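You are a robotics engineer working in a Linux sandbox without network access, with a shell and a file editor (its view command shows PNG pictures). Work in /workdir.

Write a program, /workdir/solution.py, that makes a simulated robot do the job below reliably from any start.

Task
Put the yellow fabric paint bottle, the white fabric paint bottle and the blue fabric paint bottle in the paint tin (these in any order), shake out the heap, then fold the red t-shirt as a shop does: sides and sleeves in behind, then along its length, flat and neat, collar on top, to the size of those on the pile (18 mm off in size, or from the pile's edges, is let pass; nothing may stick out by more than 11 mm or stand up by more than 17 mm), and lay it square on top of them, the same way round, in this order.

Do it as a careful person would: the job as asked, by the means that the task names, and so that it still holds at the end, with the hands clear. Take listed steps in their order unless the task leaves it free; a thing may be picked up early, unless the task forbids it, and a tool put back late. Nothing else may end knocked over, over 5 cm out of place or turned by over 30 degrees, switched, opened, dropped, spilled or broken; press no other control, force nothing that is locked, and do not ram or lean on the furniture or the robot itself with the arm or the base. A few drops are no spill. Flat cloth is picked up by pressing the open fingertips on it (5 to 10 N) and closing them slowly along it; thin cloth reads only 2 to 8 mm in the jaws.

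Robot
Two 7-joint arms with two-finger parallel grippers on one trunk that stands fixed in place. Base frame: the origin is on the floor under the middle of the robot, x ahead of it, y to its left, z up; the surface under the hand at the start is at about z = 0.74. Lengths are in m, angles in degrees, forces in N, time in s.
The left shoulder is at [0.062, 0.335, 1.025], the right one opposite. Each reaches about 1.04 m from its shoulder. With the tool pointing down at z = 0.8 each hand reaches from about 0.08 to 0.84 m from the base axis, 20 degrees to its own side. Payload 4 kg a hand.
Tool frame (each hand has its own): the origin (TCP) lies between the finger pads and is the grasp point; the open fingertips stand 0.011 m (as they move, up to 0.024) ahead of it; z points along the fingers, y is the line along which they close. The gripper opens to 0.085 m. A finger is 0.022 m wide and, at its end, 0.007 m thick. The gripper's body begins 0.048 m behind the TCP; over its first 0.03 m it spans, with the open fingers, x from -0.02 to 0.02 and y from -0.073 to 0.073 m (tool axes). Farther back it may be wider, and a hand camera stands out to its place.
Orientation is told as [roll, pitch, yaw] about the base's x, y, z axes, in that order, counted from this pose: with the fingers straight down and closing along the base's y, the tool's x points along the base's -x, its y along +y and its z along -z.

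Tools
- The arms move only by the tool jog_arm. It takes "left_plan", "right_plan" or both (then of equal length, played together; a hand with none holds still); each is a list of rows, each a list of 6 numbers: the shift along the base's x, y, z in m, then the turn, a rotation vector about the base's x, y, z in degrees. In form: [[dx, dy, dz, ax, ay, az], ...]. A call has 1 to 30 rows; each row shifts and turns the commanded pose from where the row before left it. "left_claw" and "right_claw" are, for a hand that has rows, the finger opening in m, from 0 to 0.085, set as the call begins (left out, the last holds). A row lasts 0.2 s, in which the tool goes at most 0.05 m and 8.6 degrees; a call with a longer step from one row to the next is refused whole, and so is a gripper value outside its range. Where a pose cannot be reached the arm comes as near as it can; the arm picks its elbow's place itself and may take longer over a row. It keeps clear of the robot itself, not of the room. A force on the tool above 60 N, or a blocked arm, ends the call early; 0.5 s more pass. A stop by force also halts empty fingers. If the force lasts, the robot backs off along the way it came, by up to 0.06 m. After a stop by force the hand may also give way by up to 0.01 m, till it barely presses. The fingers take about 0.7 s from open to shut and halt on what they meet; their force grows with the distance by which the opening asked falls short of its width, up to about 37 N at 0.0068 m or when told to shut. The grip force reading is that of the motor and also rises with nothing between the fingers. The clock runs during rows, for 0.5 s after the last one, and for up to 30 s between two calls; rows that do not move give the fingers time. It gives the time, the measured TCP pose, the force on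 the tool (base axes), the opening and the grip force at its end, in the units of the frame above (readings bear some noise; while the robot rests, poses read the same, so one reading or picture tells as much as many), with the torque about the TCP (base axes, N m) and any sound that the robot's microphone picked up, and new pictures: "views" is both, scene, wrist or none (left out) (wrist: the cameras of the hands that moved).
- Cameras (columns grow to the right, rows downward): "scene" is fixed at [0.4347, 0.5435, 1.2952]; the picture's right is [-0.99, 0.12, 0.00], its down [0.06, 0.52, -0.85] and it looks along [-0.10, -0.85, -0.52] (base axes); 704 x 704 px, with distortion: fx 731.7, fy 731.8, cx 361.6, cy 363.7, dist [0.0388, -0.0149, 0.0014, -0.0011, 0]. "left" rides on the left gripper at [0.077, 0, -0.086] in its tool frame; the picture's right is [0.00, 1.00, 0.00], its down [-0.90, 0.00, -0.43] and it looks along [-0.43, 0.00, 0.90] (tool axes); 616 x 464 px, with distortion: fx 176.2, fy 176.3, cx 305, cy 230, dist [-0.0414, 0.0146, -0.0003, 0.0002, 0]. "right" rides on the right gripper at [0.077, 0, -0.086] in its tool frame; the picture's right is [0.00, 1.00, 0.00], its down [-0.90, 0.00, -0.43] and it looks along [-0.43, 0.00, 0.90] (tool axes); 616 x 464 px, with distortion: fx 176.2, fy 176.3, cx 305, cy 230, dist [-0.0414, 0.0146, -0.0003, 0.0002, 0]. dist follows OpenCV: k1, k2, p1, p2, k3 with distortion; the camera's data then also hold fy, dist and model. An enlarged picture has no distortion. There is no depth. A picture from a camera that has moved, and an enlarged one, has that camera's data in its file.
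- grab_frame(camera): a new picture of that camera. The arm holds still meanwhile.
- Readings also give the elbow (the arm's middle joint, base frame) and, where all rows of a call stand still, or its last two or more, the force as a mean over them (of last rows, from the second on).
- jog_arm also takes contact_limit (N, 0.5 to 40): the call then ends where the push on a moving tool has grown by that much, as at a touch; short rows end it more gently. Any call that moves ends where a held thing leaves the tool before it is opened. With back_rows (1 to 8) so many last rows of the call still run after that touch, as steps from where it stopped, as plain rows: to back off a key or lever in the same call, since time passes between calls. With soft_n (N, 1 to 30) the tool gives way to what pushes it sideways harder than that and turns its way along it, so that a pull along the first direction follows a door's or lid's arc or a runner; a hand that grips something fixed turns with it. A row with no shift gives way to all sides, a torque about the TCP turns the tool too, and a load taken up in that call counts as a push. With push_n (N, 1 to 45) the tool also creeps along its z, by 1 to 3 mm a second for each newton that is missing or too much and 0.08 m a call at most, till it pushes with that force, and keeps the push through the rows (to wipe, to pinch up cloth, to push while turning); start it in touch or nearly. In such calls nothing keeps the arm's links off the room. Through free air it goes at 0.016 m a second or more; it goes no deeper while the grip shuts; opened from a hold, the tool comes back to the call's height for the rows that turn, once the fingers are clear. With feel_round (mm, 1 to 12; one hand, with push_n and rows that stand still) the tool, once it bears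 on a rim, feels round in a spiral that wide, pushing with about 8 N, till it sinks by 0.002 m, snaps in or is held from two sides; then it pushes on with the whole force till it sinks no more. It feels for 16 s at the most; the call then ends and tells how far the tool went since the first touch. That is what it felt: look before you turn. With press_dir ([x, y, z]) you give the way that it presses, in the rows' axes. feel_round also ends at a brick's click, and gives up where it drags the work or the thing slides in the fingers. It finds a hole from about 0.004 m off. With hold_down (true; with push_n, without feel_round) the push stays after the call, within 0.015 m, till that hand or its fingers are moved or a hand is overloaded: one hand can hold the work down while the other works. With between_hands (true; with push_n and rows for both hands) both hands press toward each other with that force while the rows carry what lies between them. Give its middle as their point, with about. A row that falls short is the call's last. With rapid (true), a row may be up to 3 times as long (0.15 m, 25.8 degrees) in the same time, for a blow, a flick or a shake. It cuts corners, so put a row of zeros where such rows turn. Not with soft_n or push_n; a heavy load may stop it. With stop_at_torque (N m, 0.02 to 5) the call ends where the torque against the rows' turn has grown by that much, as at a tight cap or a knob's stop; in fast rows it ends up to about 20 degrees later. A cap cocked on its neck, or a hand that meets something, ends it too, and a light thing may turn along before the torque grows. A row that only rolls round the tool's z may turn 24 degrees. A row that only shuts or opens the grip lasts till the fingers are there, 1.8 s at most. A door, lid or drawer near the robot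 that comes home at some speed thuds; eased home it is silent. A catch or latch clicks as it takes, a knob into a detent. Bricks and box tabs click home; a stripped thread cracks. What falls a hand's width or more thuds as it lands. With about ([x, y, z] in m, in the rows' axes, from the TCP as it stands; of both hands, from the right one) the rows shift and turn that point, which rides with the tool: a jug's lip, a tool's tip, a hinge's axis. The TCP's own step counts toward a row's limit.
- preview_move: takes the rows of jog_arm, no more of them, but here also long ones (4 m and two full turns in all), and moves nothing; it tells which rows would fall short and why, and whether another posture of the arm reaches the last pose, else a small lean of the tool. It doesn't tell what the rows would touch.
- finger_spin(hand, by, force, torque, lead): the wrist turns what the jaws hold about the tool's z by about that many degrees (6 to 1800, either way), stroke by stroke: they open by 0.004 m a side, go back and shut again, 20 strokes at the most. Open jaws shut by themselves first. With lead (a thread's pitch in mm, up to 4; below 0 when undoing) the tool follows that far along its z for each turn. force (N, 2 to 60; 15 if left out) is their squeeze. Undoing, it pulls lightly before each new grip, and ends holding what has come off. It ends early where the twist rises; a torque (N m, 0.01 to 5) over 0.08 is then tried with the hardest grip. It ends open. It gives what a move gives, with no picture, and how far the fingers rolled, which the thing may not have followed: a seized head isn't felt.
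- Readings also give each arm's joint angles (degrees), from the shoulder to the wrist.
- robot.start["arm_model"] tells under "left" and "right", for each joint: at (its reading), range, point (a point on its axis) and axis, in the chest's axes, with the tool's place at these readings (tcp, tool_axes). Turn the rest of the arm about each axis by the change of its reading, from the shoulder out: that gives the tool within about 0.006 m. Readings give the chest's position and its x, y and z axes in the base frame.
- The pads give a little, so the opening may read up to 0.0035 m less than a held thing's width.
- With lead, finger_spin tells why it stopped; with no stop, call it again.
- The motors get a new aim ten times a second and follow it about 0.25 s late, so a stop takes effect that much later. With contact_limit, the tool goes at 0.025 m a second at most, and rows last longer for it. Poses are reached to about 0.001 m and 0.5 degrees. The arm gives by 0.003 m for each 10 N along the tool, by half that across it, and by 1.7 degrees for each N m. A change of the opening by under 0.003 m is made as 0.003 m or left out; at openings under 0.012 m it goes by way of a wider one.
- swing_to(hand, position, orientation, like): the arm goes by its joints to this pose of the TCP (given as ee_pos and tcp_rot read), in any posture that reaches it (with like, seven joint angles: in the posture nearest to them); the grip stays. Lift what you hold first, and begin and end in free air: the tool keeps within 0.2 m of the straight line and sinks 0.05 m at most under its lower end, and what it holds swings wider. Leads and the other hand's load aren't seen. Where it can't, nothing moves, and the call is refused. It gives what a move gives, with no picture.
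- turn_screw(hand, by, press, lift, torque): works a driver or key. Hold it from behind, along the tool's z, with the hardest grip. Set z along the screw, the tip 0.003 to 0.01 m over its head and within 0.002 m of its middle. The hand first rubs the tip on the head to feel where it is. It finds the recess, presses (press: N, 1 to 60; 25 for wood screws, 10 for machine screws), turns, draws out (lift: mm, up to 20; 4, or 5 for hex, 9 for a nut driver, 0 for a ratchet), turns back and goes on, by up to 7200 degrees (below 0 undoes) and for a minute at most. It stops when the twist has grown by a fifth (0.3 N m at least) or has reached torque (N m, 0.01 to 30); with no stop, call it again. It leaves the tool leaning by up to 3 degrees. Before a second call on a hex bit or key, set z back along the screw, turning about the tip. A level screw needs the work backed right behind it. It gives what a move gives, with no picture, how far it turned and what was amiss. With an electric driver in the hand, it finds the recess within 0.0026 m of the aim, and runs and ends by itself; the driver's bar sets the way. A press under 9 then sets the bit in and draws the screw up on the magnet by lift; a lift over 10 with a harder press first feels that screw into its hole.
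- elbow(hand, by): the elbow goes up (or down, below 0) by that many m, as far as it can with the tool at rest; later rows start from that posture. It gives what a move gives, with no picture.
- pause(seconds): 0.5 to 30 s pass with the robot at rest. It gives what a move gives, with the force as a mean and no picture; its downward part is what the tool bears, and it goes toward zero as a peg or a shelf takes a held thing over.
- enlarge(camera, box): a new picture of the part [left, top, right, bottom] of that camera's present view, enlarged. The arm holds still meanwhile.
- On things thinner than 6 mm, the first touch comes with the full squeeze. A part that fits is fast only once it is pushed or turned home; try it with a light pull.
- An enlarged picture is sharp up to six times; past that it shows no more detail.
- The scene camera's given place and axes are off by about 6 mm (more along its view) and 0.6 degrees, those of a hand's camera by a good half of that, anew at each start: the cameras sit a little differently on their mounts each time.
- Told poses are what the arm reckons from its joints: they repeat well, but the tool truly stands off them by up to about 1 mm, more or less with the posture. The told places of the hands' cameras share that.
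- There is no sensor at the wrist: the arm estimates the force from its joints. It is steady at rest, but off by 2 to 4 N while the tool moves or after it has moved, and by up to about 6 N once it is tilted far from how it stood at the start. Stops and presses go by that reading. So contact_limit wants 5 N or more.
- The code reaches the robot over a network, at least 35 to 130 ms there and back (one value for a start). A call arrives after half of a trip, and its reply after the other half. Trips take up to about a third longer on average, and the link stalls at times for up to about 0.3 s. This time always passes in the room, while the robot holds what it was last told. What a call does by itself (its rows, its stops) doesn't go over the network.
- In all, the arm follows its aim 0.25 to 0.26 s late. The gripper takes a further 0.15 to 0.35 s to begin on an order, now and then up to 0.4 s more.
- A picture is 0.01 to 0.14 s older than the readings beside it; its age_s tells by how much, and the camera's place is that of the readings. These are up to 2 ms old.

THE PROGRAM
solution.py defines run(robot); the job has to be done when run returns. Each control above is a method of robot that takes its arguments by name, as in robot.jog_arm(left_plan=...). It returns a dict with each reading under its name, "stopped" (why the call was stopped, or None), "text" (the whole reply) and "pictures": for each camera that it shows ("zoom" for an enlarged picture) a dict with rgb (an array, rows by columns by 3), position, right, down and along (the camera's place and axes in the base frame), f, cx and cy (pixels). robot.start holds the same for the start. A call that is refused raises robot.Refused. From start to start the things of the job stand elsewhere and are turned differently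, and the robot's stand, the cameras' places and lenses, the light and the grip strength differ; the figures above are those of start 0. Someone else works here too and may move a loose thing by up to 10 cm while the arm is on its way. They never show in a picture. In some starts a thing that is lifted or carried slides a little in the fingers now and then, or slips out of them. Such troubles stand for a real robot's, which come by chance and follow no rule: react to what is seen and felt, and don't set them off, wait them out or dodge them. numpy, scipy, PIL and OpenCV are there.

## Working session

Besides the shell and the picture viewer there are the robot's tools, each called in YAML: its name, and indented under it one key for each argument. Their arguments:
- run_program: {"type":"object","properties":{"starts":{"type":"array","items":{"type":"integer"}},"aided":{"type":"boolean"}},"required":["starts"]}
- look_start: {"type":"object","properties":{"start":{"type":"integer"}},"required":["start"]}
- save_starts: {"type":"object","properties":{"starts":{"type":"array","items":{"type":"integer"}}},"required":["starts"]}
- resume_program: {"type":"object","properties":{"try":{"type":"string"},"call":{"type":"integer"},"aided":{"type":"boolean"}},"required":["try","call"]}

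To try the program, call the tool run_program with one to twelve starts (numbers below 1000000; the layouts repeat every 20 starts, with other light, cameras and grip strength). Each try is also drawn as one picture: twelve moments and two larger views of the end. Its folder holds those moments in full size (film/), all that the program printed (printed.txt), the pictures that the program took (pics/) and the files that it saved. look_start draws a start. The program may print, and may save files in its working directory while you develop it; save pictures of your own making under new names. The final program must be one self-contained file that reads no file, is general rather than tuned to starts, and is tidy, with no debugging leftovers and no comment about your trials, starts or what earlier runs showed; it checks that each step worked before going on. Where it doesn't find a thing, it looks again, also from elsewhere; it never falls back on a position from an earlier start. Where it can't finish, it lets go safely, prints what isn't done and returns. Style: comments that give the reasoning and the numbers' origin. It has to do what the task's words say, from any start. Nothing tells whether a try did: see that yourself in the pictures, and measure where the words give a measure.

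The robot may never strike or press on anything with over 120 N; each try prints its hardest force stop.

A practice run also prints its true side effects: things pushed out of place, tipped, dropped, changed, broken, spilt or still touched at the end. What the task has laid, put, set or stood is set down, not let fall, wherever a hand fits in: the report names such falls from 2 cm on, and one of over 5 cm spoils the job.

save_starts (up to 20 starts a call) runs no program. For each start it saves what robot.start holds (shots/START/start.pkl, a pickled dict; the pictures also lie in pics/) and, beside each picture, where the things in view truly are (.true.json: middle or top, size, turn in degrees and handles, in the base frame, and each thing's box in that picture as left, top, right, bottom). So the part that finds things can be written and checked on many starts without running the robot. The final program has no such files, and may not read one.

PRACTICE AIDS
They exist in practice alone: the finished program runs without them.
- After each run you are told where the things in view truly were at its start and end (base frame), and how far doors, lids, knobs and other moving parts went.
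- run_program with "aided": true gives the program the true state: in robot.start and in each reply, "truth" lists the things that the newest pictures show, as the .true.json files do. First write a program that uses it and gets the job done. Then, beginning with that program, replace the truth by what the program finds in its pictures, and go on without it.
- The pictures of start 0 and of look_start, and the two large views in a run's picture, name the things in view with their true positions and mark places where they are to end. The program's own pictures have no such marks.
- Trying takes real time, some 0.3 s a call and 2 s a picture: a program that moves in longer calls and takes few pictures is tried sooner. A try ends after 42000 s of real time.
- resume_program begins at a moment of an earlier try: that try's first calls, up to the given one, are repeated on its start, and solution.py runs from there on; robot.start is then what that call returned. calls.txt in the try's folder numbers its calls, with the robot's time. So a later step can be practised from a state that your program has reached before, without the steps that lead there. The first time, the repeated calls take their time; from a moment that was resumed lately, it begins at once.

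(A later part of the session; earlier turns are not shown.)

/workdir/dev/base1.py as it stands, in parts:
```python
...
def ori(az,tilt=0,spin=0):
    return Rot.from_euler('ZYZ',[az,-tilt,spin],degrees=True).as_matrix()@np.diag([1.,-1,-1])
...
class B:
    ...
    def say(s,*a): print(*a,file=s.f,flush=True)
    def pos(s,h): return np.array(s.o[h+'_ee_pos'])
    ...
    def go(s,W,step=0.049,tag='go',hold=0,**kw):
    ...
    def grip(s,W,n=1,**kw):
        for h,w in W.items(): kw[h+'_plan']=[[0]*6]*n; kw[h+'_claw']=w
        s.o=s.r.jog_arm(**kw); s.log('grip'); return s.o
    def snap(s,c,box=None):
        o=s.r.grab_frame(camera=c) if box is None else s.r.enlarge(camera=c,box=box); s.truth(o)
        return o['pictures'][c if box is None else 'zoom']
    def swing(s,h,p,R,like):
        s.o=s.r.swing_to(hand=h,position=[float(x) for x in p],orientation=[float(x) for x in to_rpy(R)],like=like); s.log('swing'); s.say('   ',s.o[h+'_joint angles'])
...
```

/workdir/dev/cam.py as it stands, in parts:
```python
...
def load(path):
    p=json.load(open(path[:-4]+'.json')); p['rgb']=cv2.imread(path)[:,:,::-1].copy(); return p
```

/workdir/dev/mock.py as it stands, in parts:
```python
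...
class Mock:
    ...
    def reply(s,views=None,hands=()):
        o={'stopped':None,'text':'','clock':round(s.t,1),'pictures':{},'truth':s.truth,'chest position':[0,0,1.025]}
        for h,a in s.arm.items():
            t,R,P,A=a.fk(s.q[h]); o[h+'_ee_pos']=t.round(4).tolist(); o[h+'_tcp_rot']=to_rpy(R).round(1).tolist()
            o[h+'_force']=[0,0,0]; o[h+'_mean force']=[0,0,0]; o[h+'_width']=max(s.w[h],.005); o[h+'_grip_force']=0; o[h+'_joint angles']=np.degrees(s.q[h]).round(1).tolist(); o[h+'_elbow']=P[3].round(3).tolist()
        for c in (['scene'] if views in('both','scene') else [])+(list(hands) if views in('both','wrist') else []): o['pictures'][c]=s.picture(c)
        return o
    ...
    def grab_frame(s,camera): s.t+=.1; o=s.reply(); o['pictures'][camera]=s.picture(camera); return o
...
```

View /workdir/start0/pics/000_scene.png

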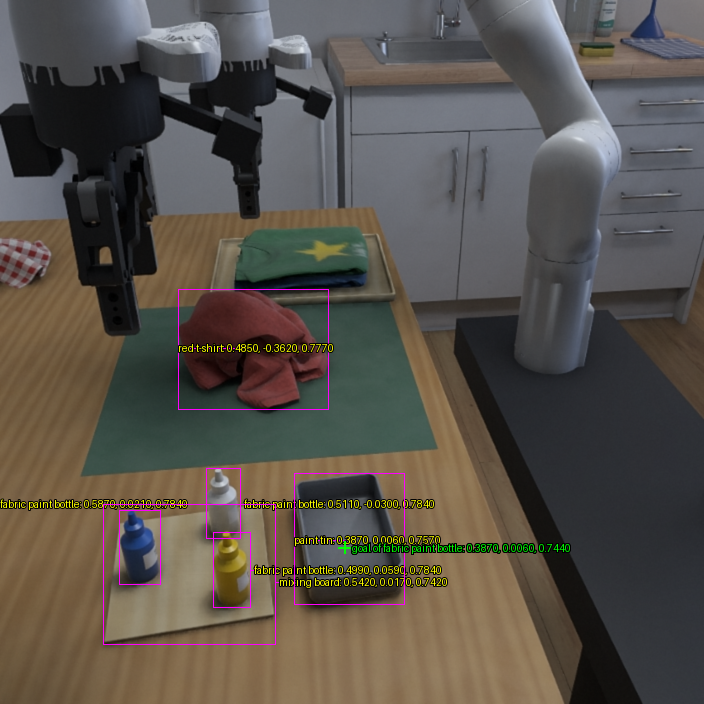

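```bash
cd /workdir; python3 -c "
import json,glob
seen={}
for f in sorted(glob.glob('shots/*/pics/*.true.json')):
    for t in json.load(open(f))['things']:
        seen.setdefault((t['name'],tuple(sorted(t))),(f,t))
for k,(f,t) in seen.items(): print(f,t)
"; cat runs/005_start5/printed.txt | tail -5; cat runs/005_start2/calls.txt | cut -c1-150 | head -20
```

```text
shots/0/pics/000_left.true.json {'name': 'fabric paint bottle', 'centre': [0.499, 0.059, 0.784], 'size': [0.03, 0.03, 0.078], 'yaw': -86.0, 'tilt': 0, 'foot_top_z': [0.745, 0.823], 'box': [291, 156, 307, 173]}
shots/0/pics/000_left.true.json {'name': 'paint tin', 'top': [0.387, 0.006, 0.744], 'size': [0.134, 0.084], 'yaw': -86.0}
shots/0/pics/000_left.true.json {'name': 'red t-shirt', 'centre': [0.485, -0.362, 0.777], 'corners': [[0.378, -0.364, 0.743], [0.505, -0.461, 0.754], [0.582, -0.36, 0.806], [0.464, -0.238, 0.75]], 'top_z': 0.859, 'own_corners': [[0.497, -0.43, 0.742], [0.468, -0.385, 0.742], [0.475, -0.252, 0.741], [0.548, -0.376, 0.745]], 'lies_open': 0.16, 'neck': [0.492, -0.328, 0.798], 'box': [16, 95, 162, 210]}
shots/0/pics/000_left.true.json {'name': 'mixing board', 'centre': [0.542, 0.017, 0.742], 'size': [0.15, 0.15, 0.005], 'yaw': -86.0, 'tilt': 0, 'foot_top_z': [0.74, 0.745], 'box': [243, 145, 316, 216]}
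shots/0/pics/000_left.true.json {'name': 'paint tin', 'centre': [0.387, 0.006, 0.757], 'size': [0.14, 0.09, 0.035], 'yaw': -86.0, 'tilt': 0, 'foot_top_z': [0.74, 0.775], 'box': [225, 64, 309, 132]}
shots/1/pics/000_left.true.json {'name': 'red t-shirt', 'centre': [0.485, -0.362, 0.777], 'corners': [[0.378, -0.364, 0.743], [0.505, -0.461, 0.754], [0.582, -0.36, 0.806], [0.464, -0.238, 0.75]], 'top_z': 0.859, 'own_corners': [[0.497, -0.43, 0.742], [0.468, -0.385, 0.742], [0.475, -0.252, 0.741], [0.548, -0.376, 0.745]], 'lies_open': 0.16, 'neck': [0.492, -0.328, 0.798]}
shots/1/pics/000_left.true.json {'name': 'folded green t-shirt', 'centre': [0.44, -0.696, 0.777], 'size': [0.215, 0.244, 0.021], 'yaw': -69.0, 'tilt': 0, 'foot_top_z': [0.767, 0.787]}
shots/1/pics/000_left.true.json {'name': 'folded blue t-shirt', 'centre': [0.446, -0.69, 0.756], 'size': [0.215, 0.244, 0.021], 'yaw': -70.0, 'tilt': 0, 'foot_top_z': [0.744, 0.768]}
shots/1/pics/000_left.true.json {'name': 'shirt tray', 'centre': [0.443, -0.695, 0.747], 'size': [0.27, 0.31, 0.015], 'yaw': -70.0, 'tilt': 0, 'foot_top_z': [0.74, 0.755]}
shots/1/pics/000_right.true.json {'name': 'folded green t-shirt', 'centre': [0.44, -0.696, 0.777], 'size': [0.215, 0.244, 0.021], 'yaw': -69.0, 'tilt': 0, 'foot_top_z': [0.767, 0.787], 'box': [50, 32, 231, 206]}
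shots/1/pics/000_right.true.json {'name': 'folded blue t-shirt', 'centre': [0.446, -0.69, 0.756], 'size': [0.215, 0.244, 0.021], 'yaw': -70.0, 'tilt': 0, 'foot_top_z': [0.744, 0.768], 'box': [161, 51, 236, 202]}
shots/1/pics/000_right.true.json {'name': 'shirt tray', 'centre': [0.443, -0.695, 0.747], 'size': [0.27, 0.31, 0.015], 'yaw': -70.0, 'tilt': 0, 'foot_top_z': [0.74, 0.755], 'box': [18, -24, 263, 227]}
1 8.0 s swing_to
2 15.4 s swing_to
3 15.5 s enlarge
4 18.6 s jog_arm
5 19.8 s jog_arm
6 25.4 s jog_arm
7 28.8 s jog_arm
8 34.0 s jog_arm
9 34.2 s enlarge
10 36.8 s jog_arm
11 38.0 s jog_arm
12 41.3 s jog_arm
13 44.7 s jog_arm
14 46.8 s jog_arm
15 47.0 s grab_frame
16 50.8 s jog_arm
17 52.7 s jog_arm
18 54.9 s jog_arm
19 55.0 s enlarge
20 55.2 s enlarge
```

```bash
cd /workdir; cat > dev/w2.py <<'EOF'
T={}
def tr(b,o=None):
    for t in (o or b.o).get('truth') or []:
        if t['name']=='fabric paint bottle': continue
        if 'centre' in t: T[t['name']]=t
def rz(a): return Rot.from_euler('z',a,degrees=True).as_matrix()
def show(b):
    o=b.r.grab_frame(camera='right'); tr(b,o)
    b.say('   ',[(n,T[n]['centre'],T[n]['yaw'],T[n]['tilt']) for n in('shirt tray','folded blue t-shirt','folded green t-shirt')],b.o['right_torque'],b.o['right_tcp_rot'],b.o['right_joint angles'])
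def run(robot,S=None):
    b=B(robot); S=int(os.getcwd().split('start')[-1]) if S is None else S
    tr(b)
    b.swing('left',[0.48,0.03,0.98],ori(-10,0),[30,20,0,90,0,50,0])
    o=robot.grab_frame(camera='left'); tr(b,o)
    bs=[np.array(t['centre']) for t in o['truth'] if t['name']=='fabric paint bottle']
    b.snap('left',[170,90,440,293])
    b.swing('right',[0.45,-0.68,1.05],ori(0,0),[0,25,0,85,0,70,0])
    tr(b,robot.grab_frame(camera='right')); b.snap('right',[150,80,460,313])
    b.go({'left':[([0.62,0.03,0.96],ori(-10,0))]},views='wrist'); b.snap('left',[190,70,420,243])
    tin=T['paint tin']; ty=tin['yaw']; ax=rz(ty)[:,0]; tc=np.array(tin['centre'])
    bs.sort(key=lambda p:p[0])
    for i,p in enumerate(bs):
        R=ori(ty,0)
        b.go({'left':[([p[0],p[1],0.87],R)]},left_claw=0.06,views='wrist'); b.snap('left',[225,150,385,270])
        b.go({'left':[([p[0],p[1],0.79],R)]}); b.grip({'left':0.026 if S%2 else 0.0}); b.say(b.o['left_grip_force'])
        q=tc+ax*0.04*(i-1)
        b.go({'left':[([p[0],p[1],0.84],R),([q[0],q[1],0.84],R),([q[0],q[1],0.80],R)]},step=0.03,views='wrist')
        b.go({'left':[([q[0],q[1],0.785],R)]},contact_limit=6); b.grip({'left':0.046})
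        b.go({'left':[([q[0],q[1],0.87],R)]})
    b.go({'left':[([0.48,0.03,0.98],ori(-10,0))]},views='wrist'); b.snap('left',[170,90,440,293])
    t=T['shirt tray']; c=np.array(t['centre']); a=t['yaw']+90
    off=np.array([0,0.133,0]); z=0.766
    P=lambda c,a:(np.r_[(c+rz(a)@off)[:2],z],ori(a,0))
    p,R=P(c,a)
    b.go({'right':[(p+[0,0,0.09],R)]},right_claw=0.022,views='wrist'); b.snap('right',[205,150,405,300])
    b.go({'right':[(p,R)]},contact_limit=8,views='both'); b.grip({'right':0}); show(b)
    c1=np.array([0.45,-0.78,0]); st=0.02 if S%2 else 0.035
    b.go({'right':[P(c1,a)]},step=st); show(b)
    b.go({'right':[P(c1,a+(-90-a)*k/12) for k in range(1,13)]},step=st,views='both'); show(b)
    b.go({'right':[P(c1,-90-90*k/12) for k in range(1,13)]},step=st,views='both'); show(b)
    b.go({'right':[P(c1+[-0.05,0.1,0],-180)]},step=st); show(b)
    b.go({'right':[P(c1,-180)]+[P(c1,-180+(180+a)*k/24) for k in range(1,25)]+[P(c,a)]},step=st); show(b)
    b.grip({'right':0.022}); b.go({'right':[(b.pos('right')+[0,0,0.15],None)]},views='both'); show(b)
EOF
cat dev/base1.py dev/w2.py > solution.py
cat > /tmp/t2.py <<'EOF'
import sys,os; sys.path[:0]=['/workdir','/workdir/dev']; os.chdir('/tmp')
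from mock import *; import solution as so
for S in map(int,sys.argv[1:]):
    m=Mock(S); th={}
    for c in('left','right','scene'):
        for t in json.load(open(f'/workdir/shots/{S}/pics/000_{c}.true.json'))['things']: th[t['name'],str(t.get('centre'))]=t
    m.truth=m.start['truth']=list(th.values()); print('start',S); so.run(m,S)
EOF
python3 /tmp/t2.py 1 | cut -c1-150
```

```text
start 1
  swing left [ 38.  31.   4.  77.  -2.  72. -24.] 0.0
  swing right [-38.  30.   8.  65.  -4.  85.  45.] 0.0
  #3 t=7.6 rows=3 err=0.000 v=65 clr=0.211 rightwrist-upper l[30, 50, 5, 45, -4, 85, -16]Traceback (most recent call last):
  File "/tmp/t2.py", line 7, in <module>
    m.truth=m.start['truth']=list(th.values()); print('start',S); so.run(m,S)
                                                                  ~~~~~~^^^^^
  File "/workdir/solution.py", line 119, in run
    tin=T['paint tin']; ty=tin['yaw']; ax=rz(ty)[:,0]; tc=np.array(tin['centre'])
        ~^^^^^^^^^^^^^
KeyError: 'paint tin'
```

```bash
cd /workdir; sed -i "s/    m.truth=m.start/    for t in json.load(open('\/workdir\/shots\/0\/pics\/000_left.true.json'))['things']: th[t['name'],str(t.get('centre'))]=t\n    m.truth=m.start/" /tmp/t2.py; python3 /tmp/t2.py 1 | cut -c1-150
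```

```text
start 1
  swing left [ 38.  31.   4.  77.  -2.  72. -24.] 0.0
  swing right [-38.  30.   8.  65.  -4.  85.  45.] 0.0
  #3 t=7.6 rows=3 err=0.000 v=65 clr=0.211 rightwrist-upper l[30, 50, 5, 45, -4, 85, -16]
  #4 t=10.1 rows=9 err=0.000 v=38 clr=0.185 leftgrip-table l[23, 38, -14, 89, 10, 55, 47]
  #5 t=11.2 rows=2 err=0.000 v=28 clr=0.105 leftgrip-table l[24, 45, -12, 93, 12, 44, 45]
  #6 t=13.0 rows=1 err=0.000 v=0 clr=0.105 leftgrip-table l[24, 45, -12, 93, 12, 44, 45]
  #7 t=15.2 rows=8 err=0.000 v=22 clr=0.115 leftgrip-table l[33, 37, -12, 108, 12, 36, 34]
  #8 t=16.0 rows=1 err=0.000 v=11 clr=0.100 leftgrip-table l[33, 39, -11, 108, 13, 34, 33]
  #9 t=17.8 rows=1 err=0.000 v=0 clr=0.100 leftgrip-table l[33, 39, -11, 108, 13, 34, 33]
  #10 t=18.8 rows=2 err=0.000 v=34 clr=0.143 leftgrip-table l[31, 30, -14, 104, 10, 47, 36]
  #11 t=20.0 rows=3 err=0.000 v=32 clr=0.185 leftgrip-table l[23, 39, -13, 87, 10, 56, 46]
  #12 t=21.1 rows=2 err=0.000 v=28 clr=0.105 leftgrip-table l[24, 46, -12, 91, 12, 45, 45]
  #13 t=22.9 rows=1 err=0.000 v=0 clr=0.105 leftgrip-table l[24, 46, -12, 91, 12, 45, 45]
  #14 t=25.3 rows=9 err=0.000 v=17 clr=0.115 leftgrip-table l[37, 39, -12, 102, 12, 40, 31]
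  #15 t=26.1 rows=1 err=0.000 v=11 clr=0.100 leftgrip-table l[37, 41, -11, 103, 12, 38, 31]
  #16 t=27.9 rows=1 err=0.000 v=0 clr=0.100 leftgrip-table l[37, 41, -11, 103, 12, 38, 31]
  #17 t=28.9 rows=2 err=0.000 v=32 clr=0.142 leftgrip-table l[35, 33, -14, 98, 10, 50, 33]
  #18 t=30.1 rows=3 err=0.000 v=44 clr=0.185 leftgrip-table l[31, 45, -13, 74, 10, 62, 41]
  #19 t=31.2 rows=2 err=0.000 v=26 clr=0.105 leftgrip-table l[32, 51, -12, 78, 11, 52, 40]
  #20 t=33.0 rows=1 err=0.000 v=0 clr=0.105 leftgrip-table l[32, 51, -12, 78, 11, 52, 40]
  #21 t=35.2 rows=8 err=0.000 v=25 clr=0.115 leftgrip-table l[40, 42, -12, 96, 11, 43, 29]
  #22 t=36.0 rows=1 err=0.000 v=10 clr=0.100 leftgrip-table l[41, 44, -11, 96, 12, 41, 28]
  #23 t=37.8 rows=1 err=0.000 v=0 clr=0.100 leftgrip-table l[41, 44, -11, 96, 12, 41, 28]
  #24 t=38.8 rows=2 err=0.000 v=31 clr=0.142 leftgrip-table l[39, 36, -13, 92, 10, 53, 30]
  #25 t=40.0 rows=3 err=0.000 v=38 clr=0.185 leftgrip-table l[32, 46, -12, 72, 10, 63, 41]
  #26 t=41.1 rows=2 err=0.000 v=26 clr=0.105 leftgrip-table l[32, 52, -11, 76, 11, 53, 40]
  #27 t=42.9 rows=1 err=0.000 v=0 clr=0.105 leftgrip-table l[32, 52, -11, 76, 11, 53, 40]
  #28 t=45.3 rows=9 err=0.000 v=16 clr=0.115 leftgrip-table l[44, 45, -11, 89, 11, 47, 27]
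  #29 t=46.1 rows=1 err=0.000 v=10 clr=0.100 leftgrip-table l[44, 47, -11, 89, 11, 45, 27]
  #30 t=47.9 rows=1 err=0.000 v=0 clr=0.100 leftgrip-table l[44, 47, -11, 89, 11, 45, 27]
  #31 t=48.9 rows=2 err=0.000 v=29 clr=0.142 leftgrip-table l[43, 39, -13, 85, 10, 57, 28]
  #32 t=50.5 rows=5 err=0.000 v=30 clr=0.185 leftgrip-table l[24, 49, -12, 65, 10, 67, 50]
  #33 t=51.6 rows=2 err=0.000 v=26 clr=0.105 leftgrip-table l[24, 55, -11, 69, 11, 57, 49]
  #34 t=53.4 rows=1 err=0.000 v=0 clr=0.105 leftgrip-table l[24, 55, -11, 69, 11, 57, 49]
  #35 t=56.4 rows=12 err=0.000 v=15 clr=0.115 leftgrip-table l[47, 49, -11, 81, 10, 52, 26]
  #36 t=57.2 rows=1 err=0.000 v=9 clr=0.100 leftgrip-table l[47, 50, -11, 81, 11, 50, 25]
  #37 t=59.0 rows=1 err=0.000 v=0 clr=0.100 leftgrip-table l[47, 50, -11, 81, 11, 50, 25]
  #38 t=60.0 rows=2 err=0.000 v=28 clr=0.142 leftgrip-table l[46, 43, -12, 77, 9, 61, 27]
  #39 t=61.6 rows=5 err=0.000 v=26 clr=0.185 leftgrip-table l[25, 50, -12, 62, 10, 68, 50]
  #40 t=62.7 rows=2 err=0.000 v=25 clr=0.105 leftgrip-table l[25, 56, -11, 67, 11, 58, 49]
  #41 t=64.5 rows=1 err=0.000 v=0 clr=0.105 leftgrip-table l[25, 56, -11, 67, 11, 58, 49]
  #42 t=67.7 rows=13 err=0.000 v=15 clr=0.115 leftgrip-table l[50, 52, -10, 72, 10, 56, 25]
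  #43 t=68.5 rows=1 err=0.000 v=9 clr=0.100 leftgrip-table l[50, 54, -10, 73, 10, 55, 24]
  #44 t=70.3 rows=1 err=0.000 v=0 clr=0.100 leftgrip-table l[50, 54, -10, 73, 10, 55, 24]
  #45 t=71.3 rows=2 err=0.000 v=27 clr=0.143 leftgrip-table l[49, 47, -11, 68, 9, 65, 25]
  #46 t=73.7 rows=9 err=0.000 v=28 clr=0.170 leftupper-post l[40, 31, 8, 77, -4, 72, -22]
  #47 t=75.4 rows=5 err=0.000 v=54 clr=0.171 rightgrip-table r[-34, 28, 2, 109, -1, 43, 57]
  #48 t=76.5 rows=2 err=0.000 v=37 clr=0.081 rightgrip-table r[-35, 39, 1, 113, -2, 28, 57]
  #49 t=78.3 rows=1 err=0.000 v=0 clr=0.081 rightgrip-table r[-35, 39, 1, 113, -2, 28, 57]Traceback (most recent call last):
  File "/tmp/t2.py", line 8, in <module>
    m.truth=m.start['truth']=list(th.values()); print('start',S); so.run(m,S)
                                                                  ~~~~~~^^^^^
  File "/workdir/solution.py", line 135, in run
    b.go({'right':[(p,R)]},contact_limit=8,views='both'); b.grip({'right':0}); show(b)
                                                                               ~~~~^^^
  File "/workdir/solution.py", line 108, in show
    b.say('   ',[(n,T[n]['centre'],T[n]['yaw'],T[n]['tilt']) for n in('shirt tray','folded blue t-shirt','folded green t-shirt')],b.o['right_torque'],b.o['right_tcp_rot'],b.o['right_joint angles'])
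                                                                                                                                  ~~~^^^^^^^^^^^^^^^^
KeyError: 'right_torque'
```

```bash
cd /workdir; sed -i "s/o\[h+'_force'\]=\[0,0,0\];/o[h+'_force']=[0,0,0]; o[h+'_torque']=[0,0,0];/" dev/mock.py; sed -i "s/z=0.766/z=0.771/; s/'folded green t-shirt')\]/'folded green t-shirt') if n in T]/" dev/w2.py; cat dev/base1.py dev/w2.py > solution.py; python3 /tmp/t2.py 1 | cut -c1-150 | tail -12
```

```text
  #46 t=73.7 rows=9 err=0.000 v=28 clr=0.170 leftupper-post l[40, 31, 8, 77, -4, 72, -22]
  #47 t=75.4 rows=5 err=0.000 v=54 clr=0.176 rightgrip-table r[-34, 28, 2, 108, -1, 44, 57]
  #48 t=76.5 rows=2 err=0.000 v=38 clr=0.086 rightgrip-table r[-35, 38, 2, 113, -2, 29, 57]
  #49 t=78.3 rows=1 err=0.000 v=0 clr=0.086 rightgrip-table r[-35, 38, 2, 113, -2, 29, 57]
  #50 t=80.0 rows=5 err=0.000 v=13 clr=0.086 rightgrip-table r[-43, 43, 1, 101, -1, 37, 64]
  #51 t=85.5 rows=24 err=0.000 v=23 clr=0.086 rightgrip-table r[-32, 70, 29, 41, -28, 74, -38]
  #52 t=88.6 rows=12 err=0.000 v=37 clr=0.086 rightgrip-table r[-47, 73, 38, 35, -37, 79, -112]
  #53 t=90.5 rows=6 err=0.000 v=44 clr=0.086 rightgrip-table r[-37, 58, 37, 74, -37, 60, -101]
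  #54 t=97.2 rows=30 err=0.000 v=45 clr=0.086 rightgrip-table r[-42, 43, 2, 101, -2, 37, 65]
  #55 t=98.8 rows=5 err=0.000 v=13 clr=0.086 rightgrip-table r[-34, 38, 2, 113, -3, 29, 58]
  #56 t=100.7 rows=1 err=0.000 v=0 clr=0.086 rightgrip-table r[-34, 38, 2, 113, -3, 29, 58]
  #57 t=102.1 rows=4 err=0.000 v=32 clr=0.123 rightgrip-table r[-33, 22, 3, 104, -2, 54, 57]
```

run_program:
  starts: [0,1,2,3,4,5]
  aided: true

```text
start 0: the program ran to its end; ended at 77 s after 53 calls; force stops 0; side effects: none; picture: runs/006_start0/film.png
truly, at the start (base frame, m): fabric paint bottle middle [0.499, 0.059, 0.784], turned -86.0 degrees; paint tin top [0.387, 0.006, 0.744], turned -86.0 degrees; fabric paint bottle middle [0.511, -0.03, 0.784], turned -86.0 degrees; fabric paint bottle middle [0.587, 0.021, 0.784], turned -86.0 degrees; red t-shirt middle [0.485, -0.362, 0.777], its own corners (two of the hem, then the upper outer ends) [[0.497, -0.43, 0.742], [0.468, -0.385, 0.742], [0.475, -0.252, 0.741], [0.548, -0.376, 0.745]], the middle of its top edge [0.492, -0.328, 0.798], 16% lying open; mixing board middle [0.542, 0.017, 0.742], turned -86.0 degrees; paint tin middle [0.387, 0.006, 0.757], turned -86.0 degrees
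truly, at the end (base frame, m): fabric paint bottle middle [0.385, 0.046, 0.783], turned -86.0 degrees; paint tin top [0.387, 0.006, 0.744], turned -86.0 degrees; fabric paint bottle middle [0.388, 0.005, 0.783], turned -85.0 degrees; fabric paint bottle middle [0.39, -0.035, 0.783], turned -86.0 degrees; red t-shirt middle [0.485, -0.362, 0.777], its own corners (two of the hem, then the upper outer ends) [[0.497, -0.43, 0.742], [0.468, -0.385, 0.742], [0.475, -0.252, 0.741], [0.548, -0.376, 0.745]], the middle of its top edge [0.492, -0.328, 0.798], 16% lying open; folded green t-shirt middle [0.399, -0.676, 0.777], turned -90.0 degrees; folded blue t-shirt middle [0.405, -0.675, 0.756], turned -92.0 degrees; shirt tray middle [0.403, -0.676, 0.747], turned -91.0 degrees; mixing board middle [0.542, 0.017, 0.742], turned -86.0 degrees; paint tin middle [0.387, 0.006, 0.757], turned -86.0 degrees

start 1: the program ran to its end; ended at 82 s after 53 calls; force stops 0; side effects: none; picture: runs/006_start1/film.png
truly, at the start (base frame, m): fabric paint bottle middle [0.494, 0.068, 0.784], turned -86.0 degrees; paint tin top [0.34, -0.029, 0.744], turned -57.0 degrees; fabric paint bottle middle [0.506, -0.022, 0.784], turned -86.0 degrees; fabric paint bottle middle [0.582, 0.029, 0.784], turned -86.0 degrees; red t-shirt middle [0.485, -0.362, 0.777], its own corners (two of the hem, then the upper outer ends) [[0.497, -0.43, 0.742], [0.468, -0.385, 0.742], [0.475, -0.252, 0.741], [0.548, -0.376, 0.745]], the middle of its top edge [0.492, -0.328, 0.798], 16% lying open; folded green t-shirt middle [0.44, -0.696, 0.777], turned -69.0 degrees; folded blue t-shirt middle [0.446, -0.69, 0.756], turned -70.0 degrees; shirt tray middle [0.443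, -0.695, 0.747], turned -70.0 degrees
truly, at the end (base frame, m): fabric paint bottle middle [0.318, 0.005, 0.783], turned -85.0 degrees; paint tin top [0.34, -0.029, 0.744], turned -57.0 degrees; fabric paint bottle middle [0.34, -0.029, 0.783], turned -86.0 degrees; fabric paint bottle middle [0.362, -0.062, 0.783], turned -86.0 degrees; red t-shirt middle [0.485, -0.362, 0.777], its own corners (two of the hem, then the upper outer ends) [[0.497, -0.43, 0.742], [0.468, -0.385, 0.742], [0.475, -0.252, 0.741], [0.548, -0.376, 0.745]], the middle of its top edge [0.492, -0.328, 0.798], 16% lying open; folded green t-shirt middle [0.44, -0.695, 0.777], turned -69.0 degrees; folded blue t-shirt middle [0.446, -0.689, 0.756], turned -70.0 degrees; shirt tray middle [0.443, -0.693, 0.747], turned -69.0 degrees; mixing board middle [0.537, 0.026, 0.742], turned -86.0 degrees; paint tin middle [0.34, -0.029, 0.757], turned -57.0 degrees

start 2: the program ran to its end; ended at 84 s after 52 calls; force stops 0; side effects: none; picture: runs/006_start2/film.png
truly, at the start (base frame, m): fabric paint bottle middle [0.5, 0.06, 0.784], turned -90.0 degrees; paint tin top [0.346, 0.017, 0.744], turned -108.0 degrees; fabric paint bottle middle [0.505, -0.03, 0.784], turned -90.0 degrees; fabric paint bottle middle [0.585, 0.015, 0.784], turned -90.0 degrees; red t-shirt middle [0.465, -0.338, 0.777], its own corners (two of the hem, then the upper outer ends) [[0.453, -0.27, 0.742], [0.483, -0.314, 0.742], [0.475, -0.447, 0.741], [0.402, -0.324, 0.745]], the middle of its top edge [0.458, -0.372, 0.798], 16% lying open; mixing board middle [0.54, 0.015, 0.742], turned -90.0 degrees; paint tin middle [0.346, 0.017, 0.757], turned -108.0 degrees
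truly, at the end (base frame, m): fabric paint bottle middle [0.359, 0.055, 0.783], turned -90.0 degrees; paint tin top [0.346, 0.017, 0.744], turned -108.0 degrees; fabric paint bottle middle [0.346, 0.016, 0.783], turned -90.0 degrees; fabric paint bottle middle [0.334, -0.022, 0.783], turned -91.0 degrees; red t-shirt middle [0.465, -0.338, 0.777], its own corners (two of the hem, then the upper outer ends) [[0.453, -0.27, 0.742], [0.483, -0.314, 0.742], [0.475, -0.447, 0.741], [0.402, -0.324, 0.745]], the middle of its top edge [0.458, -0.372, 0.798], 16% lying open; folded green t-shirt middle [0.418, -0.724, 0.777], turned -78.0 degrees; folded blue t-shirt middle [0.426, -0.715, 0.756], turned -80.0 degrees; shirt tray middle [0.421, -0.723, 0.747], turned -79.0 degrees; mixing board middle [0.54, 0.015, 0.742], turned -90.0 degrees; paint tin middle [0.346, 0.017, 0.757], turned -108.0 degrees

start 3: the program ran to its end; ended at 84 s after 53 calls; force stops 0; side effects: none; picture: runs/006_start3/film.png
truly, at the start (base frame, m): fabric paint bottle middle [0.499, 0.069, 0.784], turned -85.0 degrees; paint tin top [0.366, 0.06, 0.744], turned -114.0 degrees; fabric paint bottle middle [0.511, -0.02, 0.784], turned -85.0 degrees; fabric paint bottle middle [0.587, 0.031, 0.784], turned -85.0 degrees; red t-shirt middle [0.465, -0.338, 0.777], its own corners (two of the hem, then the upper outer ends) [[0.453, -0.27, 0.742], [0.483, -0.314, 0.742], [0.475, -0.447, 0.741], [0.402, -0.324, 0.745]], the middle of its top edge [0.458, -0.372, 0.798], 16% lying open; paint tin middle [0.366, 0.06, 0.757], turned -114.0 degrees; mixing board middle [0.542, 0.028, 0.742], turned -85.0 degrees
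truly, at the end (base frame, m): fabric paint bottle middle [0.383, 0.096, 0.783], turned -86.0 degrees; paint tin top [0.366, 0.06, 0.744], turned -114.0 degrees; fabric paint bottle middle [0.366, 0.06, 0.783], turned -86.0 degrees; fabric paint bottle middle [0.35, 0.025, 0.783], turned -86.0 degrees; red t-shirt middle [0.465, -0.338, 0.777], its own corners (two of the hem, then the upper outer ends) [[0.453, -0.27, 0.742], [0.483, -0.314, 0.742], [0.475, -0.447, 0.741], [0.402, -0.324, 0.745]], the middle of its top edge [0.458, -0.372, 0.798], 16% lying open; folded green t-shirt middle [0.415, -0.751, 0.777], turned -95.0 degrees; folded blue t-shirt middle [0.421, -0.754, 0.756], turned -96.0 degrees; shirt tray middle [0.419, -0.751, 0.747], turned -96.0 degrees; mixing board middle [0.542, 0.028, 0.742], turned -85.0 degrees; paint tin middle [0.366, 0.06, 0.757], turned -114.0 degrees

start 4: the program ran to its end; ended at 79 s after 52 calls; force stops 0; side effects: none; picture: runs/006_start4/film.png
truly, at the start (base frame, m): fabric paint bottle middle [0.491, 0.049, 0.784], turned -84.0 degrees; paint tin top [0.354, 0.07, 0.744], turned -56.0 degrees; fabric paint bottle middle [0.506, -0.04, 0.784], turned -84.0 degrees; fabric paint bottle middle [0.581, 0.014, 0.784], turned -84.0 degrees; red t-shirt middle [0.465, -0.338, 0.777], its own corners (two of the hem, then the upper outer ends) [[0.453, -0.27, 0.742], [0.483, -0.314, 0.742], [0.475, -0.447, 0.741], [0.402, -0.324, 0.745]], the middle of its top edge [0.458, -0.372, 0.798], 16% lying open; mixing board middle [0.536, 0.009, 0.742], turned -84.0 degrees; paint tin middle [0.354, 0.07, 0.757], turned -56.0 degrees
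truly, at the end (base frame, m): fabric paint bottle middle [0.332, 0.103, 0.783], turned -84.0 degrees; paint tin top [0.354, 0.07, 0.744], turned -56.0 degrees; fabric paint bottle middle [0.354, 0.069, 0.783], turned -84.0 degrees; fabric paint bottle middle [0.377, 0.036, 0.783], turned -83.0 degrees; red t-shirt middle [0.465, -0.338, 0.777], its own corners (two of the hem, then the upper outer ends) [[0.453, -0.27, 0.742], [0.483, -0.314, 0.742], [0.475, -0.447, 0.741], [0.402, -0.324, 0.745]], the middle of its top edge [0.458, -0.372, 0.798], 16% lying open; folded green t-shirt middle [0.411, -0.745, 0.777], turned -82.0 degrees; folded blue t-shirt middle [0.42, -0.737, 0.756], turned -84.0 degrees; shirt tray middle [0.415, -0.744, 0.747], turned -83.0 degrees; mixing board middle [0.536, 0.009, 0.742], turned -84.0 degrees; paint tin middle [0.354, 0.07, 0.757], turned -56.0 degrees

start 5: the program ran to its end; ended at 89 s after 53 calls; force stops 0; side effects: none; picture: runs/006_start5/film.png
truly, at the start (base frame, m): fabric paint bottle middle [0.493, 0.029, 0.784], turned -87.0 degrees; paint tin top [0.344, 0.018, 0.744], turned -112.0 degrees; fabric paint bottle middle [0.503, -0.06, 0.784], turned -87.0 degrees; fabric paint bottle middle [0.581, -0.011, 0.784], turned -87.0 degrees; red t-shirt middle [0.485, -0.362, 0.777], its own corners (two of the hem, then the upper outer ends) [[0.497, -0.43, 0.742], [0.468, -0.385, 0.742], [0.475, -0.252, 0.741], [0.548, -0.376, 0.745]], the middle of its top edge [0.492, -0.328, 0.798], 16% lying open; paint tin middle [0.344, 0.018, 0.757], turned -112.0 degrees; mixing board middle [0.536, -0.013, 0.742], turned -87.0 degrees
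truly, at the end (base frame, m): fabric paint bottle middle [0.359, 0.056, 0.783], turned -86.0 degrees; paint tin top [0.344, 0.018, 0.744], turned -112.0 degrees; fabric paint bottle middle [0.344, 0.018, 0.783], turned -87.0 degrees; fabric paint bottle middle [0.329, -0.019, 0.783], turned -86.0 degrees; red t-shirt middle [0.485, -0.362, 0.777], its own corners (two of the hem, then the upper outer ends) [[0.497, -0.43, 0.742], [0.468, -0.385, 0.742], [0.475, -0.252, 0.741], [0.548, -0.376, 0.745]], the middle of its top edge [0.492, -0.328, 0.798], 16% lying open; folded green t-shirt middle [0.431, -0.755, 0.777], turned -92.0 degrees; folded blue t-shirt middle [0.437, -0.756, 0.756], turned -93.0 degrees; shirt tray middle [0.434, -0.755, 0.747], turned -93.0 degrees; mixing board middle [0.536, -0.013, 0.742], turned -87.0 degrees; paint tin middle [0.344, 0.018, 0.757], turned -112.0 degrees
```

```bash
cd /workdir; for s in 0 1 3; do echo == $s; tail -22 runs/006_start$s/log.txt | grep -v shirt\ \\[ | sed 's/| l [^|]*|/|/' | cut -c1-330; done; sed -n 4,14p runs/006_start1/log.txt | cut -c1-200; ls runs/006_start1/pics/*.png
```

```text
== 0
go       t=44.6 real=167  | r [0.45, -0.68, 1.05] F[-0.4, 0.7, 0.9] w0.0853
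go       t=46.0 real=173 stopped in row 1 (left hand): the force on the tool changed by as much as was asked; the commanded pose now lies on the row's line, as far along as the tool got | r [0.45, -0.68, 1.05] F[-0.6, 0.8, 0.9] w0.0853
grip     t=47.2 real=177  | r [0.45, -0.68, 1.05] F[-0.6, 1.0, 1.0] w0.0853
go       t=48.4 real=180  | r [0.45, -0.68, 1.05] F[-0.7, 0.6, 1.2] w0.0853
go       t=50.7 real=188  | r [0.45, -0.68, 1.05] F[-0.9, 0.4, 0.5] w0.0853
go       t=52.3 real=195  | r [0.405, -0.542, 0.86] F[-1.3, 1.3, 0.4] w0.022
go       t=56.6 real=213  | r [0.406, -0.542, 0.771] F[-0.3, 1.6, 0.8] w0.022
grip     t=57.7 real=221  | r [0.406, -0.542, 0.772] F[-0.4, 1.4, 1.0] w0.0047
    [('shirt tray', [0.401, -0.674, 0.747], -92.0, 0), ('folded blue t-shirt', [0.403, -0.674, 0.756], -92.0, 0), ('folded green t-shirt', [0.397, -0.675, 0.777], -91.0, 0)] [-0.16, -0.02, 0.2] [0.3, -0.1, 178.2] [-33.3, 37.7, -2.6, 114.2, 3.9, 28.1, 26.0]
go       t=59.2 real=232  | r [0.454, -0.647, 0.772] F[-3.0, 0.8, 1.8] w0.0047
    [('shirt tray', [0.447, -0.78, 0.747], -92.0, 0), ('folded blue t-shirt', [0.449, -0.78, 0.756], -93.0, 0), ('folded green t-shirt', [0.443, -0.78, 0.777], -92.0, 0)] [0.24, 0.22, -0.02] [-0.1, -0.4, 177.6] [-41.0, 46.0, -3.4, 93.0, 4.0, 41.5, 33.2]
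go       t=62.2 real=259  | r [0.584, -0.779, 0.772] F[-0.8, 1.0, 3.0] w0.0053
    [('shirt tray', [0.452, -0.78, 0.747], -179.0, 0), ('folded blue t-shirt', [0.454, -0.784, 0.756], -180.0, 0), ('folded green t-shirt', [0.451, -0.777, 0.777], -179.0, 0)] [0.01, 0.06, 0.22] [-0.2, 0.0, 90.6] [-35.4, 68.7, 18.4, 40.4, -18.0, 72.7, -41.7]
go       t=65.3 real=283  | r [0.449, -0.915, 0.772] F[0.6, 0.7, 1.6] w0.0053
    [('shirt tray', [0.449, -0.782, 0.747], 90.0, 0), ('folded blue t-shirt', [0.447, -0.784, 0.756], 90.0, 0), ('folded green t-shirt', [0.453, -0.782, 0.777], 91.0, 0)] [-0.09, 0.03, 0.44] [-0.1, 0.2, -0.1] [-49.8, 71.9, 26.7, 34.2, -25.7, 77.2, -115.4]
go       t=66.8 real=296  | r [0.401, -0.812, 0.771] F[0.6, -2.8, 2.1] w0.0047
    [('shirt tray', [0.404, -0.68, 0.747], 89.0, 0), ('folded blue t-shirt', [0.402, -0.681, 0.756], 89.0, 0), ('folded green t-shirt', [0.408, -0.68, 0.777], 90.0, 0)] [0.08, -0.44, 0.09] [-0.3, -0.2, -0.7] [-41.8, 55.6, 25.9, 74.4, -26.0, 55.4, -108.2]
go       t=74.4 real=357  | r [0.406, -0.543, 0.771] F[-0.6, -2.7, 2.8] w0.0047
    [('shirt tray', [0.403, -0.676, 0.747], -91.0, 0), ('folded blue t-shirt', [0.405, -0.675, 0.756], -92.0, 0), ('folded green t-shirt', [0.399, -0.676, 0.777], -90.0, 0)] [0.21, -0.57, 0.01] [0.7, 1.3, 178.9] [-34.0, 37.3, -3.1, 115.5, 4.3, 25.8, 26.6]
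grip     t=75.6 real=367  | r [0.406, -0.542, 0.77] F[-2.1, 0.5, -0.5] w0.022
go       t=77.1 real=375  | r [0.405, -0.543, 0.92] F[0.6, 0.5, -1.2] w0.022
    [('shirt tray', [0.403, -0.676, 0.747], -91.0, 0), ('folded blue t-shirt', [0.405, -0.675, 0.756], -92.0, 0), ('folded green t-shirt', [0.399, -0.676, 0.777], -90.0, 0)] [-0.04, 0.25, -0.08] [0.6, 0.7, 178.4] [-35.0, 21.0, -4.4, 106.1, 2.3, 52.2, 27.9]
== 1
go       t=45.3 real=165  | r [0.45, -0.68, 1.05] F[0.7, 0.2, -0.2] w0.0853
go       t=46.7 real=171 stopped in row 1 (left hand): the force on the tool changed by as much as was asked; the commanded pose now lies on the row's line, as far along as the tool got | r [0.45, -0.68, 1.05] F[0.0, -0.2, -0.2] w0.0853
grip     t=47.8 real=176  | r [0.45, -0.68, 1.05] F[0.0, -0.3, -0.2] w0.0853
go       t=48.9 real=180  | r [0.45, -0.68, 1.05] F[0.2, -0.3, 0.2] w0.0853
go       t=50.8 real=188  | r [0.45, -0.68, 1.05] F[0.3, -0.5, -0.8] w0.0853
go       t=52.4 real=197  | r [0.397, -0.57, 0.86] F[0.7, 0.4, 1.4] w0.0224
go       t=56.6 real=210  | r [0.398, -0.57, 0.772] F[0.8, -0.5, 1.1] w0.0221
grip     t=58.0 real=216  | r [0.398, -0.57, 0.772] F[0.7, -0.1, 1.7] w0.0048
    [('shirt tray', [0.443, -0.695, 0.747], -70.0, 0), ('folded blue t-shirt', [0.447, -0.69, 0.756], -71.0, 0), ('folded green t-shirt', [0.44, -0.697, 0.777], -69.0, 0)] [0.12, 0.51, 0.03] [0.0, 0.1, -159.9] [-39.0, 38.5, -4.8, 112.4, 5.9, 29.4, 50.2]
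go       t=59.5 real=230  | r [0.404, -0.656, 0.772] F[0.1, 2.1, 1.9] w0.0048
    [('shirt tray', [0.449, -0.781, 0.747], -70.0, 0), ('folded blue t-shirt', [0.453, -0.776, 0.756], -71.0, 0), ('folded green t-shirt', [0.446, -0.782, 0.777], -69.0, 0)] [-0.1, 0.51, 0.09] [-0.3, -0.1, -160.2] [-47.4, 43.3, -5.9, 99.9, 6.5, 37.4, 57.8]
go       t=65.1 real=277  | r [0.584, -0.778, 0.771] F[0.2, 2.8, 2.3] w0.0051
    [('shirt tray', [0.451, -0.78, 0.747], -179.0, 0), ('folded blue t-shirt', [0.453, -0.783, 0.756], 180.0, 0), ('folded green t-shirt', [0.451, -0.777, 0.777], -179.0, 0)] [0.15, 0.37, 0.14] [0.1, -0.4, 90.5] [-34.5, 69.3, 22.0, 39.7, -21.6, 74.0, -40.5]
go       t=68.2 real=303  | r [0.449, -0.915, 0.771] F[2.7, -1.7, 2.7] w0.0051
    [('shirt tray', [0.448, -0.783, 0.747], 90.0, 0), ('folded blue t-shirt', [0.445, -0.785, 0.756], 90.0, 0), ('folded green t-shirt', [0.452, -0.782, 0.777], 91.0, 0)] [0.21, 0.1, 0.41] [0.1, 0.1, 0.0] [-49.2, 72.3, 29.8, 33.9, -28.9, 78.1, -114.3]
go       t=70.0 real=316  | r [0.4, -0.813, 0.771] F[1.8, -3.1, 1.6] w0.0048
    [('shirt tray', [0.402, -0.681, 0.747], 89.0, 0), ('folded blue t-shirt', [0.4, -0.682, 0.756], 88.0, 0), ('folded green t-shirt', [0.406, -0.681, 0.777], 90.0, 0)] [0.01, 0.35, 0.04] [-0.1, -0.2, -0.7] [-39.8, 56.5, 30.5, 74.4, -30.5, 56.9, -105.3]
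go       t=78.1 real=373  | r [0.397, -0.57, 0.771] F[0.5, -3.7, 4.4] w0.0048
    [('shirt tray', [0.443, -0.695, 0.747], -70.0, 0), ('folded blue t-shirt', [0.447, -0.69, 0.756], -70.0, 0), ('folded green t-shirt', [0.44, -0.696, 0.777], -69.0, 0)] [0.13, -0.21, -0.03] [0.2, 0.8, -159.6] [-40.1, 38.4, -5.7, 113.0, 6.4, 28.3, 50.4]
grip     t=80.4 real=388  | r [0.396, -0.569, 0.771] F[0.0, -0.8, 0.8] w0.0221
go       t=81.9 real=394  | r [0.397, -0.57, 0.92] F[0.5, 0.3, 0.3] w0.0221
    [('shirt tray', [0.443, -0.693, 0.747], -69.0, 0), ('folded blue t-shirt', [0.446, -0.689, 0.756], -70.0, 0), ('folded green t-shirt', [0.44, -0.695, 0.777], -69.0, 0)] [0.05, 0.31, 0.02] [0.1, 0.4, -159.7] [-41.8, 22.5, -8.1, 103.8, 3.6, 53.6, 52.4]
== 3
go       t=48.2 real=173  | r [0.45, -0.68, 1.05] F[0.5, -0.7, -1.2] w0.0852
go       t=49.7 real=178 stopped in row 1 (left hand): the force on the tool changed by as much as was asked; the commanded pose now lies on the row's line, as far along as the tool got | r [0.45, -0.68, 1.05] F[0.5, -0.6, -1.1] w0.0852
grip     t=50.9 real=185  | r [0.45, -0.68, 1.05] F[0.5, -0.6, -1.2] w0.0852
go       t=51.9 real=188  | r [0.45, -0.68, 1.05] F[0.2, 0.2, -1.4] w0.0852
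go       t=55.1 real=196  | r [0.45, -0.68, 1.05] F[0.8, -0.7, -0.3] w0.0852
go       t=56.9 real=203  | r [0.43, -0.62, 0.861] F[0.3, -0.5, -1.0] w0.0224
go       t=61.3 real=222  | r [0.43, -0.621, 0.771] F[2.1, -0.2, -1.6] w0.0224
grip     t=62.6 real=232  | r [0.43, -0.621, 0.771] F[0.6, -0.2, -1.4] w0.0048
    [('shirt tray', [0.416, -0.752, 0.747], -96.0, 0), ('folded blue t-shirt', [0.419, -0.756, 0.756], -97.0, 0), ('folded green t-shirt', [0.412, -0.752, 0.777], -96.0, 0)] [0.05, -0.08, -0.07] [-0.3, -0.2, 173.8] [-39.1, 42.8, -1.0, 100.8, 1.0, 36.7, 31.4]
go       t=64.0 real=246  | r [0.464, -0.648, 0.771] F[-0.4, 0.7, -0.3] w0.0048
    [('shirt tray', [0.45, -0.779, 0.747], -96.0, 0), ('folded blue t-shirt', [0.453, -0.782, 0.756], -97.0, 0), ('folded green t-shirt', [0.447, -0.779, 0.777], -95.0, 0)] [0.29, 0.27, 0.01] [0.2, -0.5, 174.1] [-38.4, 46.5, -0.5, 91.5, 1.3, 42.2, 31.2]
go       t=67.2 real=272  | r [0.583, -0.78, 0.771] F[-1.1, 0.6, -0.6] w0.0048
    [('shirt tray', [0.45, -0.782, 0.747], -179.0, 0), ('folded blue t-shirt', [0.452, -0.785, 0.756], -180.0, 0), ('folded green t-shirt', [0.449, -0.778, 0.777], -179.0, 0)] [0.07, 0.33, 0.14] [0.4, 0.0, 90.5] [-35.0, 69.2, 20.1, 39.6, -19.3, 73.7, -41.3]
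go       t=70.3 real=306  | r [0.451, -0.913, 0.771] F[3.4, -1.3, 1.3] w0.0052
    [('shirt tray', [0.449, -0.779, 0.747], 90.0, 0), ('folded blue t-shirt', [0.446, -0.781, 0.756], 90.0, 0), ('folded green t-shirt', [0.452, -0.779, 0.777], 91.0, 0)] [0.31, 0.29, 0.43] [-0.1, 0.2, 0.0] [-49.0, 71.9, 28.9, 34.6, -27.8, 77.4, -114.8]
go       t=72.5 real=323  | r [0.4, -0.813, 0.771] F[1.2, -2.8, 0.3] w0.0048
    [('shirt tray', [0.401, -0.68, 0.747], 89.0, 0), ('folded blue t-shirt', [0.399, -0.681, 0.756], 89.0, 0), ('folded green t-shirt', [0.405, -0.68, 0.777], 90.0, 0)] [-0.08, -0.03, -0.1] [-0.5, 0.1, -0.6] [-40.6, 56.0, 28.3, 74.5, -27.9, 55.9, -107.0]
go       t=80.7 real=391  | r [0.43, -0.621, 0.771] F[1.6, -2.7, -0.8] w0.0048
    [('shirt tray', [0.419, -0.752, 0.747], -95.0, 0), ('folded blue t-shirt', [0.421, -0.755, 0.756], -96.0, 0), ('folded green t-shirt', [0.415, -0.752, 0.777], -95.0, 0)] [0.25, 0.09, 0.16] [0.3, 1.0, 174.5] [-38.8, 42.2, -0.5, 102.3, 0.1, 34.4, 32.9]
grip     t=82.0 real=399  | r [0.43, -0.62, 0.771] F[1.8, -1.7, -0.9] w0.022
go       t=83.6 real=407  | r [0.43, -0.62, 0.921] F[1.9, -0.2, -1.2] w0.022
    [('shirt tray', [0.419, -0.751, 0.747], -96.0, 0), ('folded blue t-shirt', [0.421, -0.754, 0.756], -96.0, 0), ('folded green t-shirt', [0.415, -0.751, 0.777], -95.0, 0)] [0.02, 0.39, 0.14] [0.5, 0.4, 174.0] [-38.1, 28.2, 0.1, 93.3, 0.2, 57.9, 32.1]
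swing    t=16.8 real=53  | l [0.48, 0.03, 0.98] F[-0.1, 1.3, 0.2] w0.0853 | r [0.45, -0.68, 1.05] F[1.1, 0.8, 0.9] w0.0853
    [-42.6, 30.1, -1.1, 65.2, 0.8, 84.7, 41.5]
go       t=18.1 real=61  | l [0.62, 0.03, 0.96] F[-1.2, 0.3, 0.4] w0.0853 | r [0.45, -0.68, 1.051] F[0.6, -0.5, 0.1] w0.0853
go       t=19.9 real=70  | l [0.494, 0.069, 0.871] F[0.2, 2.2, 1.2] w0.0605 | r [0.45, -0.68, 1.05] F[1.5, -0.5, 0.8] w0.0853
go       t=20.9 real=75  | l [0.495, 0.067, 0.79] F[-2.0, 1.3, 0.8] w0.0605 | r [0.45, -0.68, 1.05] F[1.2, -1.0, 0.4] w0.0853
grip     t=22.1 real=80  | l [0.495, 0.067, 0.79] F[-0.5, 0.6, 0.7] w0.0296 | r [0.45, -0.68, 1.05] F[1.3, -1.0, 0.3] w0.0853
19.0
go       t=24.8 real=93  | l [0.318, 0.004, 0.8] F[-1.4, 0.5, -1.0] w0.0296 | r [0.45, -0.68, 1.05] F[0.4, -0.6, -0.2] w0.0853
go       t=26.2 real=98 stopped in row 1 (left hand): the force on the tool changed by as much as was asked; the commanded pose now lies on the row's line, as far along as the tool got | l [0.318, 0.0
grip     t=27.3 real=102  | l [0.318, 0.004, 0.789] F[0.8, 2.7, 1.6] w0.0456 | r [0.45, -0.68, 1.05] F[0.4, -0.5, -0.2] w0.0853
go       t=28.2 real=105  | l [0.319, 0.005, 0.871] F[-0.2, 0.7, 0.3] w0.0456 | r [0.45, -0.68, 1.05] F[1.1, -0.3, -0.7] w0.0853
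runs/006_start1/pics/000_left.png
runs/006_start1/pics/000_right.png
runs/006_start1/pics/000_scene.png
runs/006_start1/pics/003_left.png
runs/006_start1/pics/004_zoom.png
runs/006_start1/pics/007_right.png
runs/006_start1/pics/008_zoom.png
runs/006_start1/pics/009_left.png
runs/006_start1/pics/010_zoom.png
runs/006_start1/pics/011_left.png
runs/006_start1/pics/012_zoom.png
runs/006_start1/pics/016_left.png
runs/006_start1/pics/021_left.png
runs/006_start1/pics/022_zoom.png
runs/006_start1/pics/025_left.png
runs/006_start1/pics/030_left.png
runs/006_start1/pics/032_zoom.png
runs/006_start1/pics/035_left.png
runs/006_start1/pics/040_left.png
runs/006_start1/pics/042_zoom.png
runs/006_start1/pics/043_right.png
runs/006_start1/pics/044_zoom.png
runs/006_start1/pics/045_right.png
runs/006_start1/pics/045_scene.png
runs/006_start1/pics/047_right.png
runs/006_start1/pics/049_right.png
runs/006_start1/pics/050_right.png
runs/006_start1/pics/050_scene.png
runs/006_start1/pics/051_right.png
runs/006_start1/pics/052_right.png
runs/006_start1/pics/052_scene.png
runs/006_start1/pics/053_right.png
runs/006_start1/pics/055_right.png
runs/006_start1/pics/059_right.png
runs/006_start1/pics/061_right.png
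runs/006_start1/pics/061_scene.png
runs/006_start1/pics/062_right.png
```

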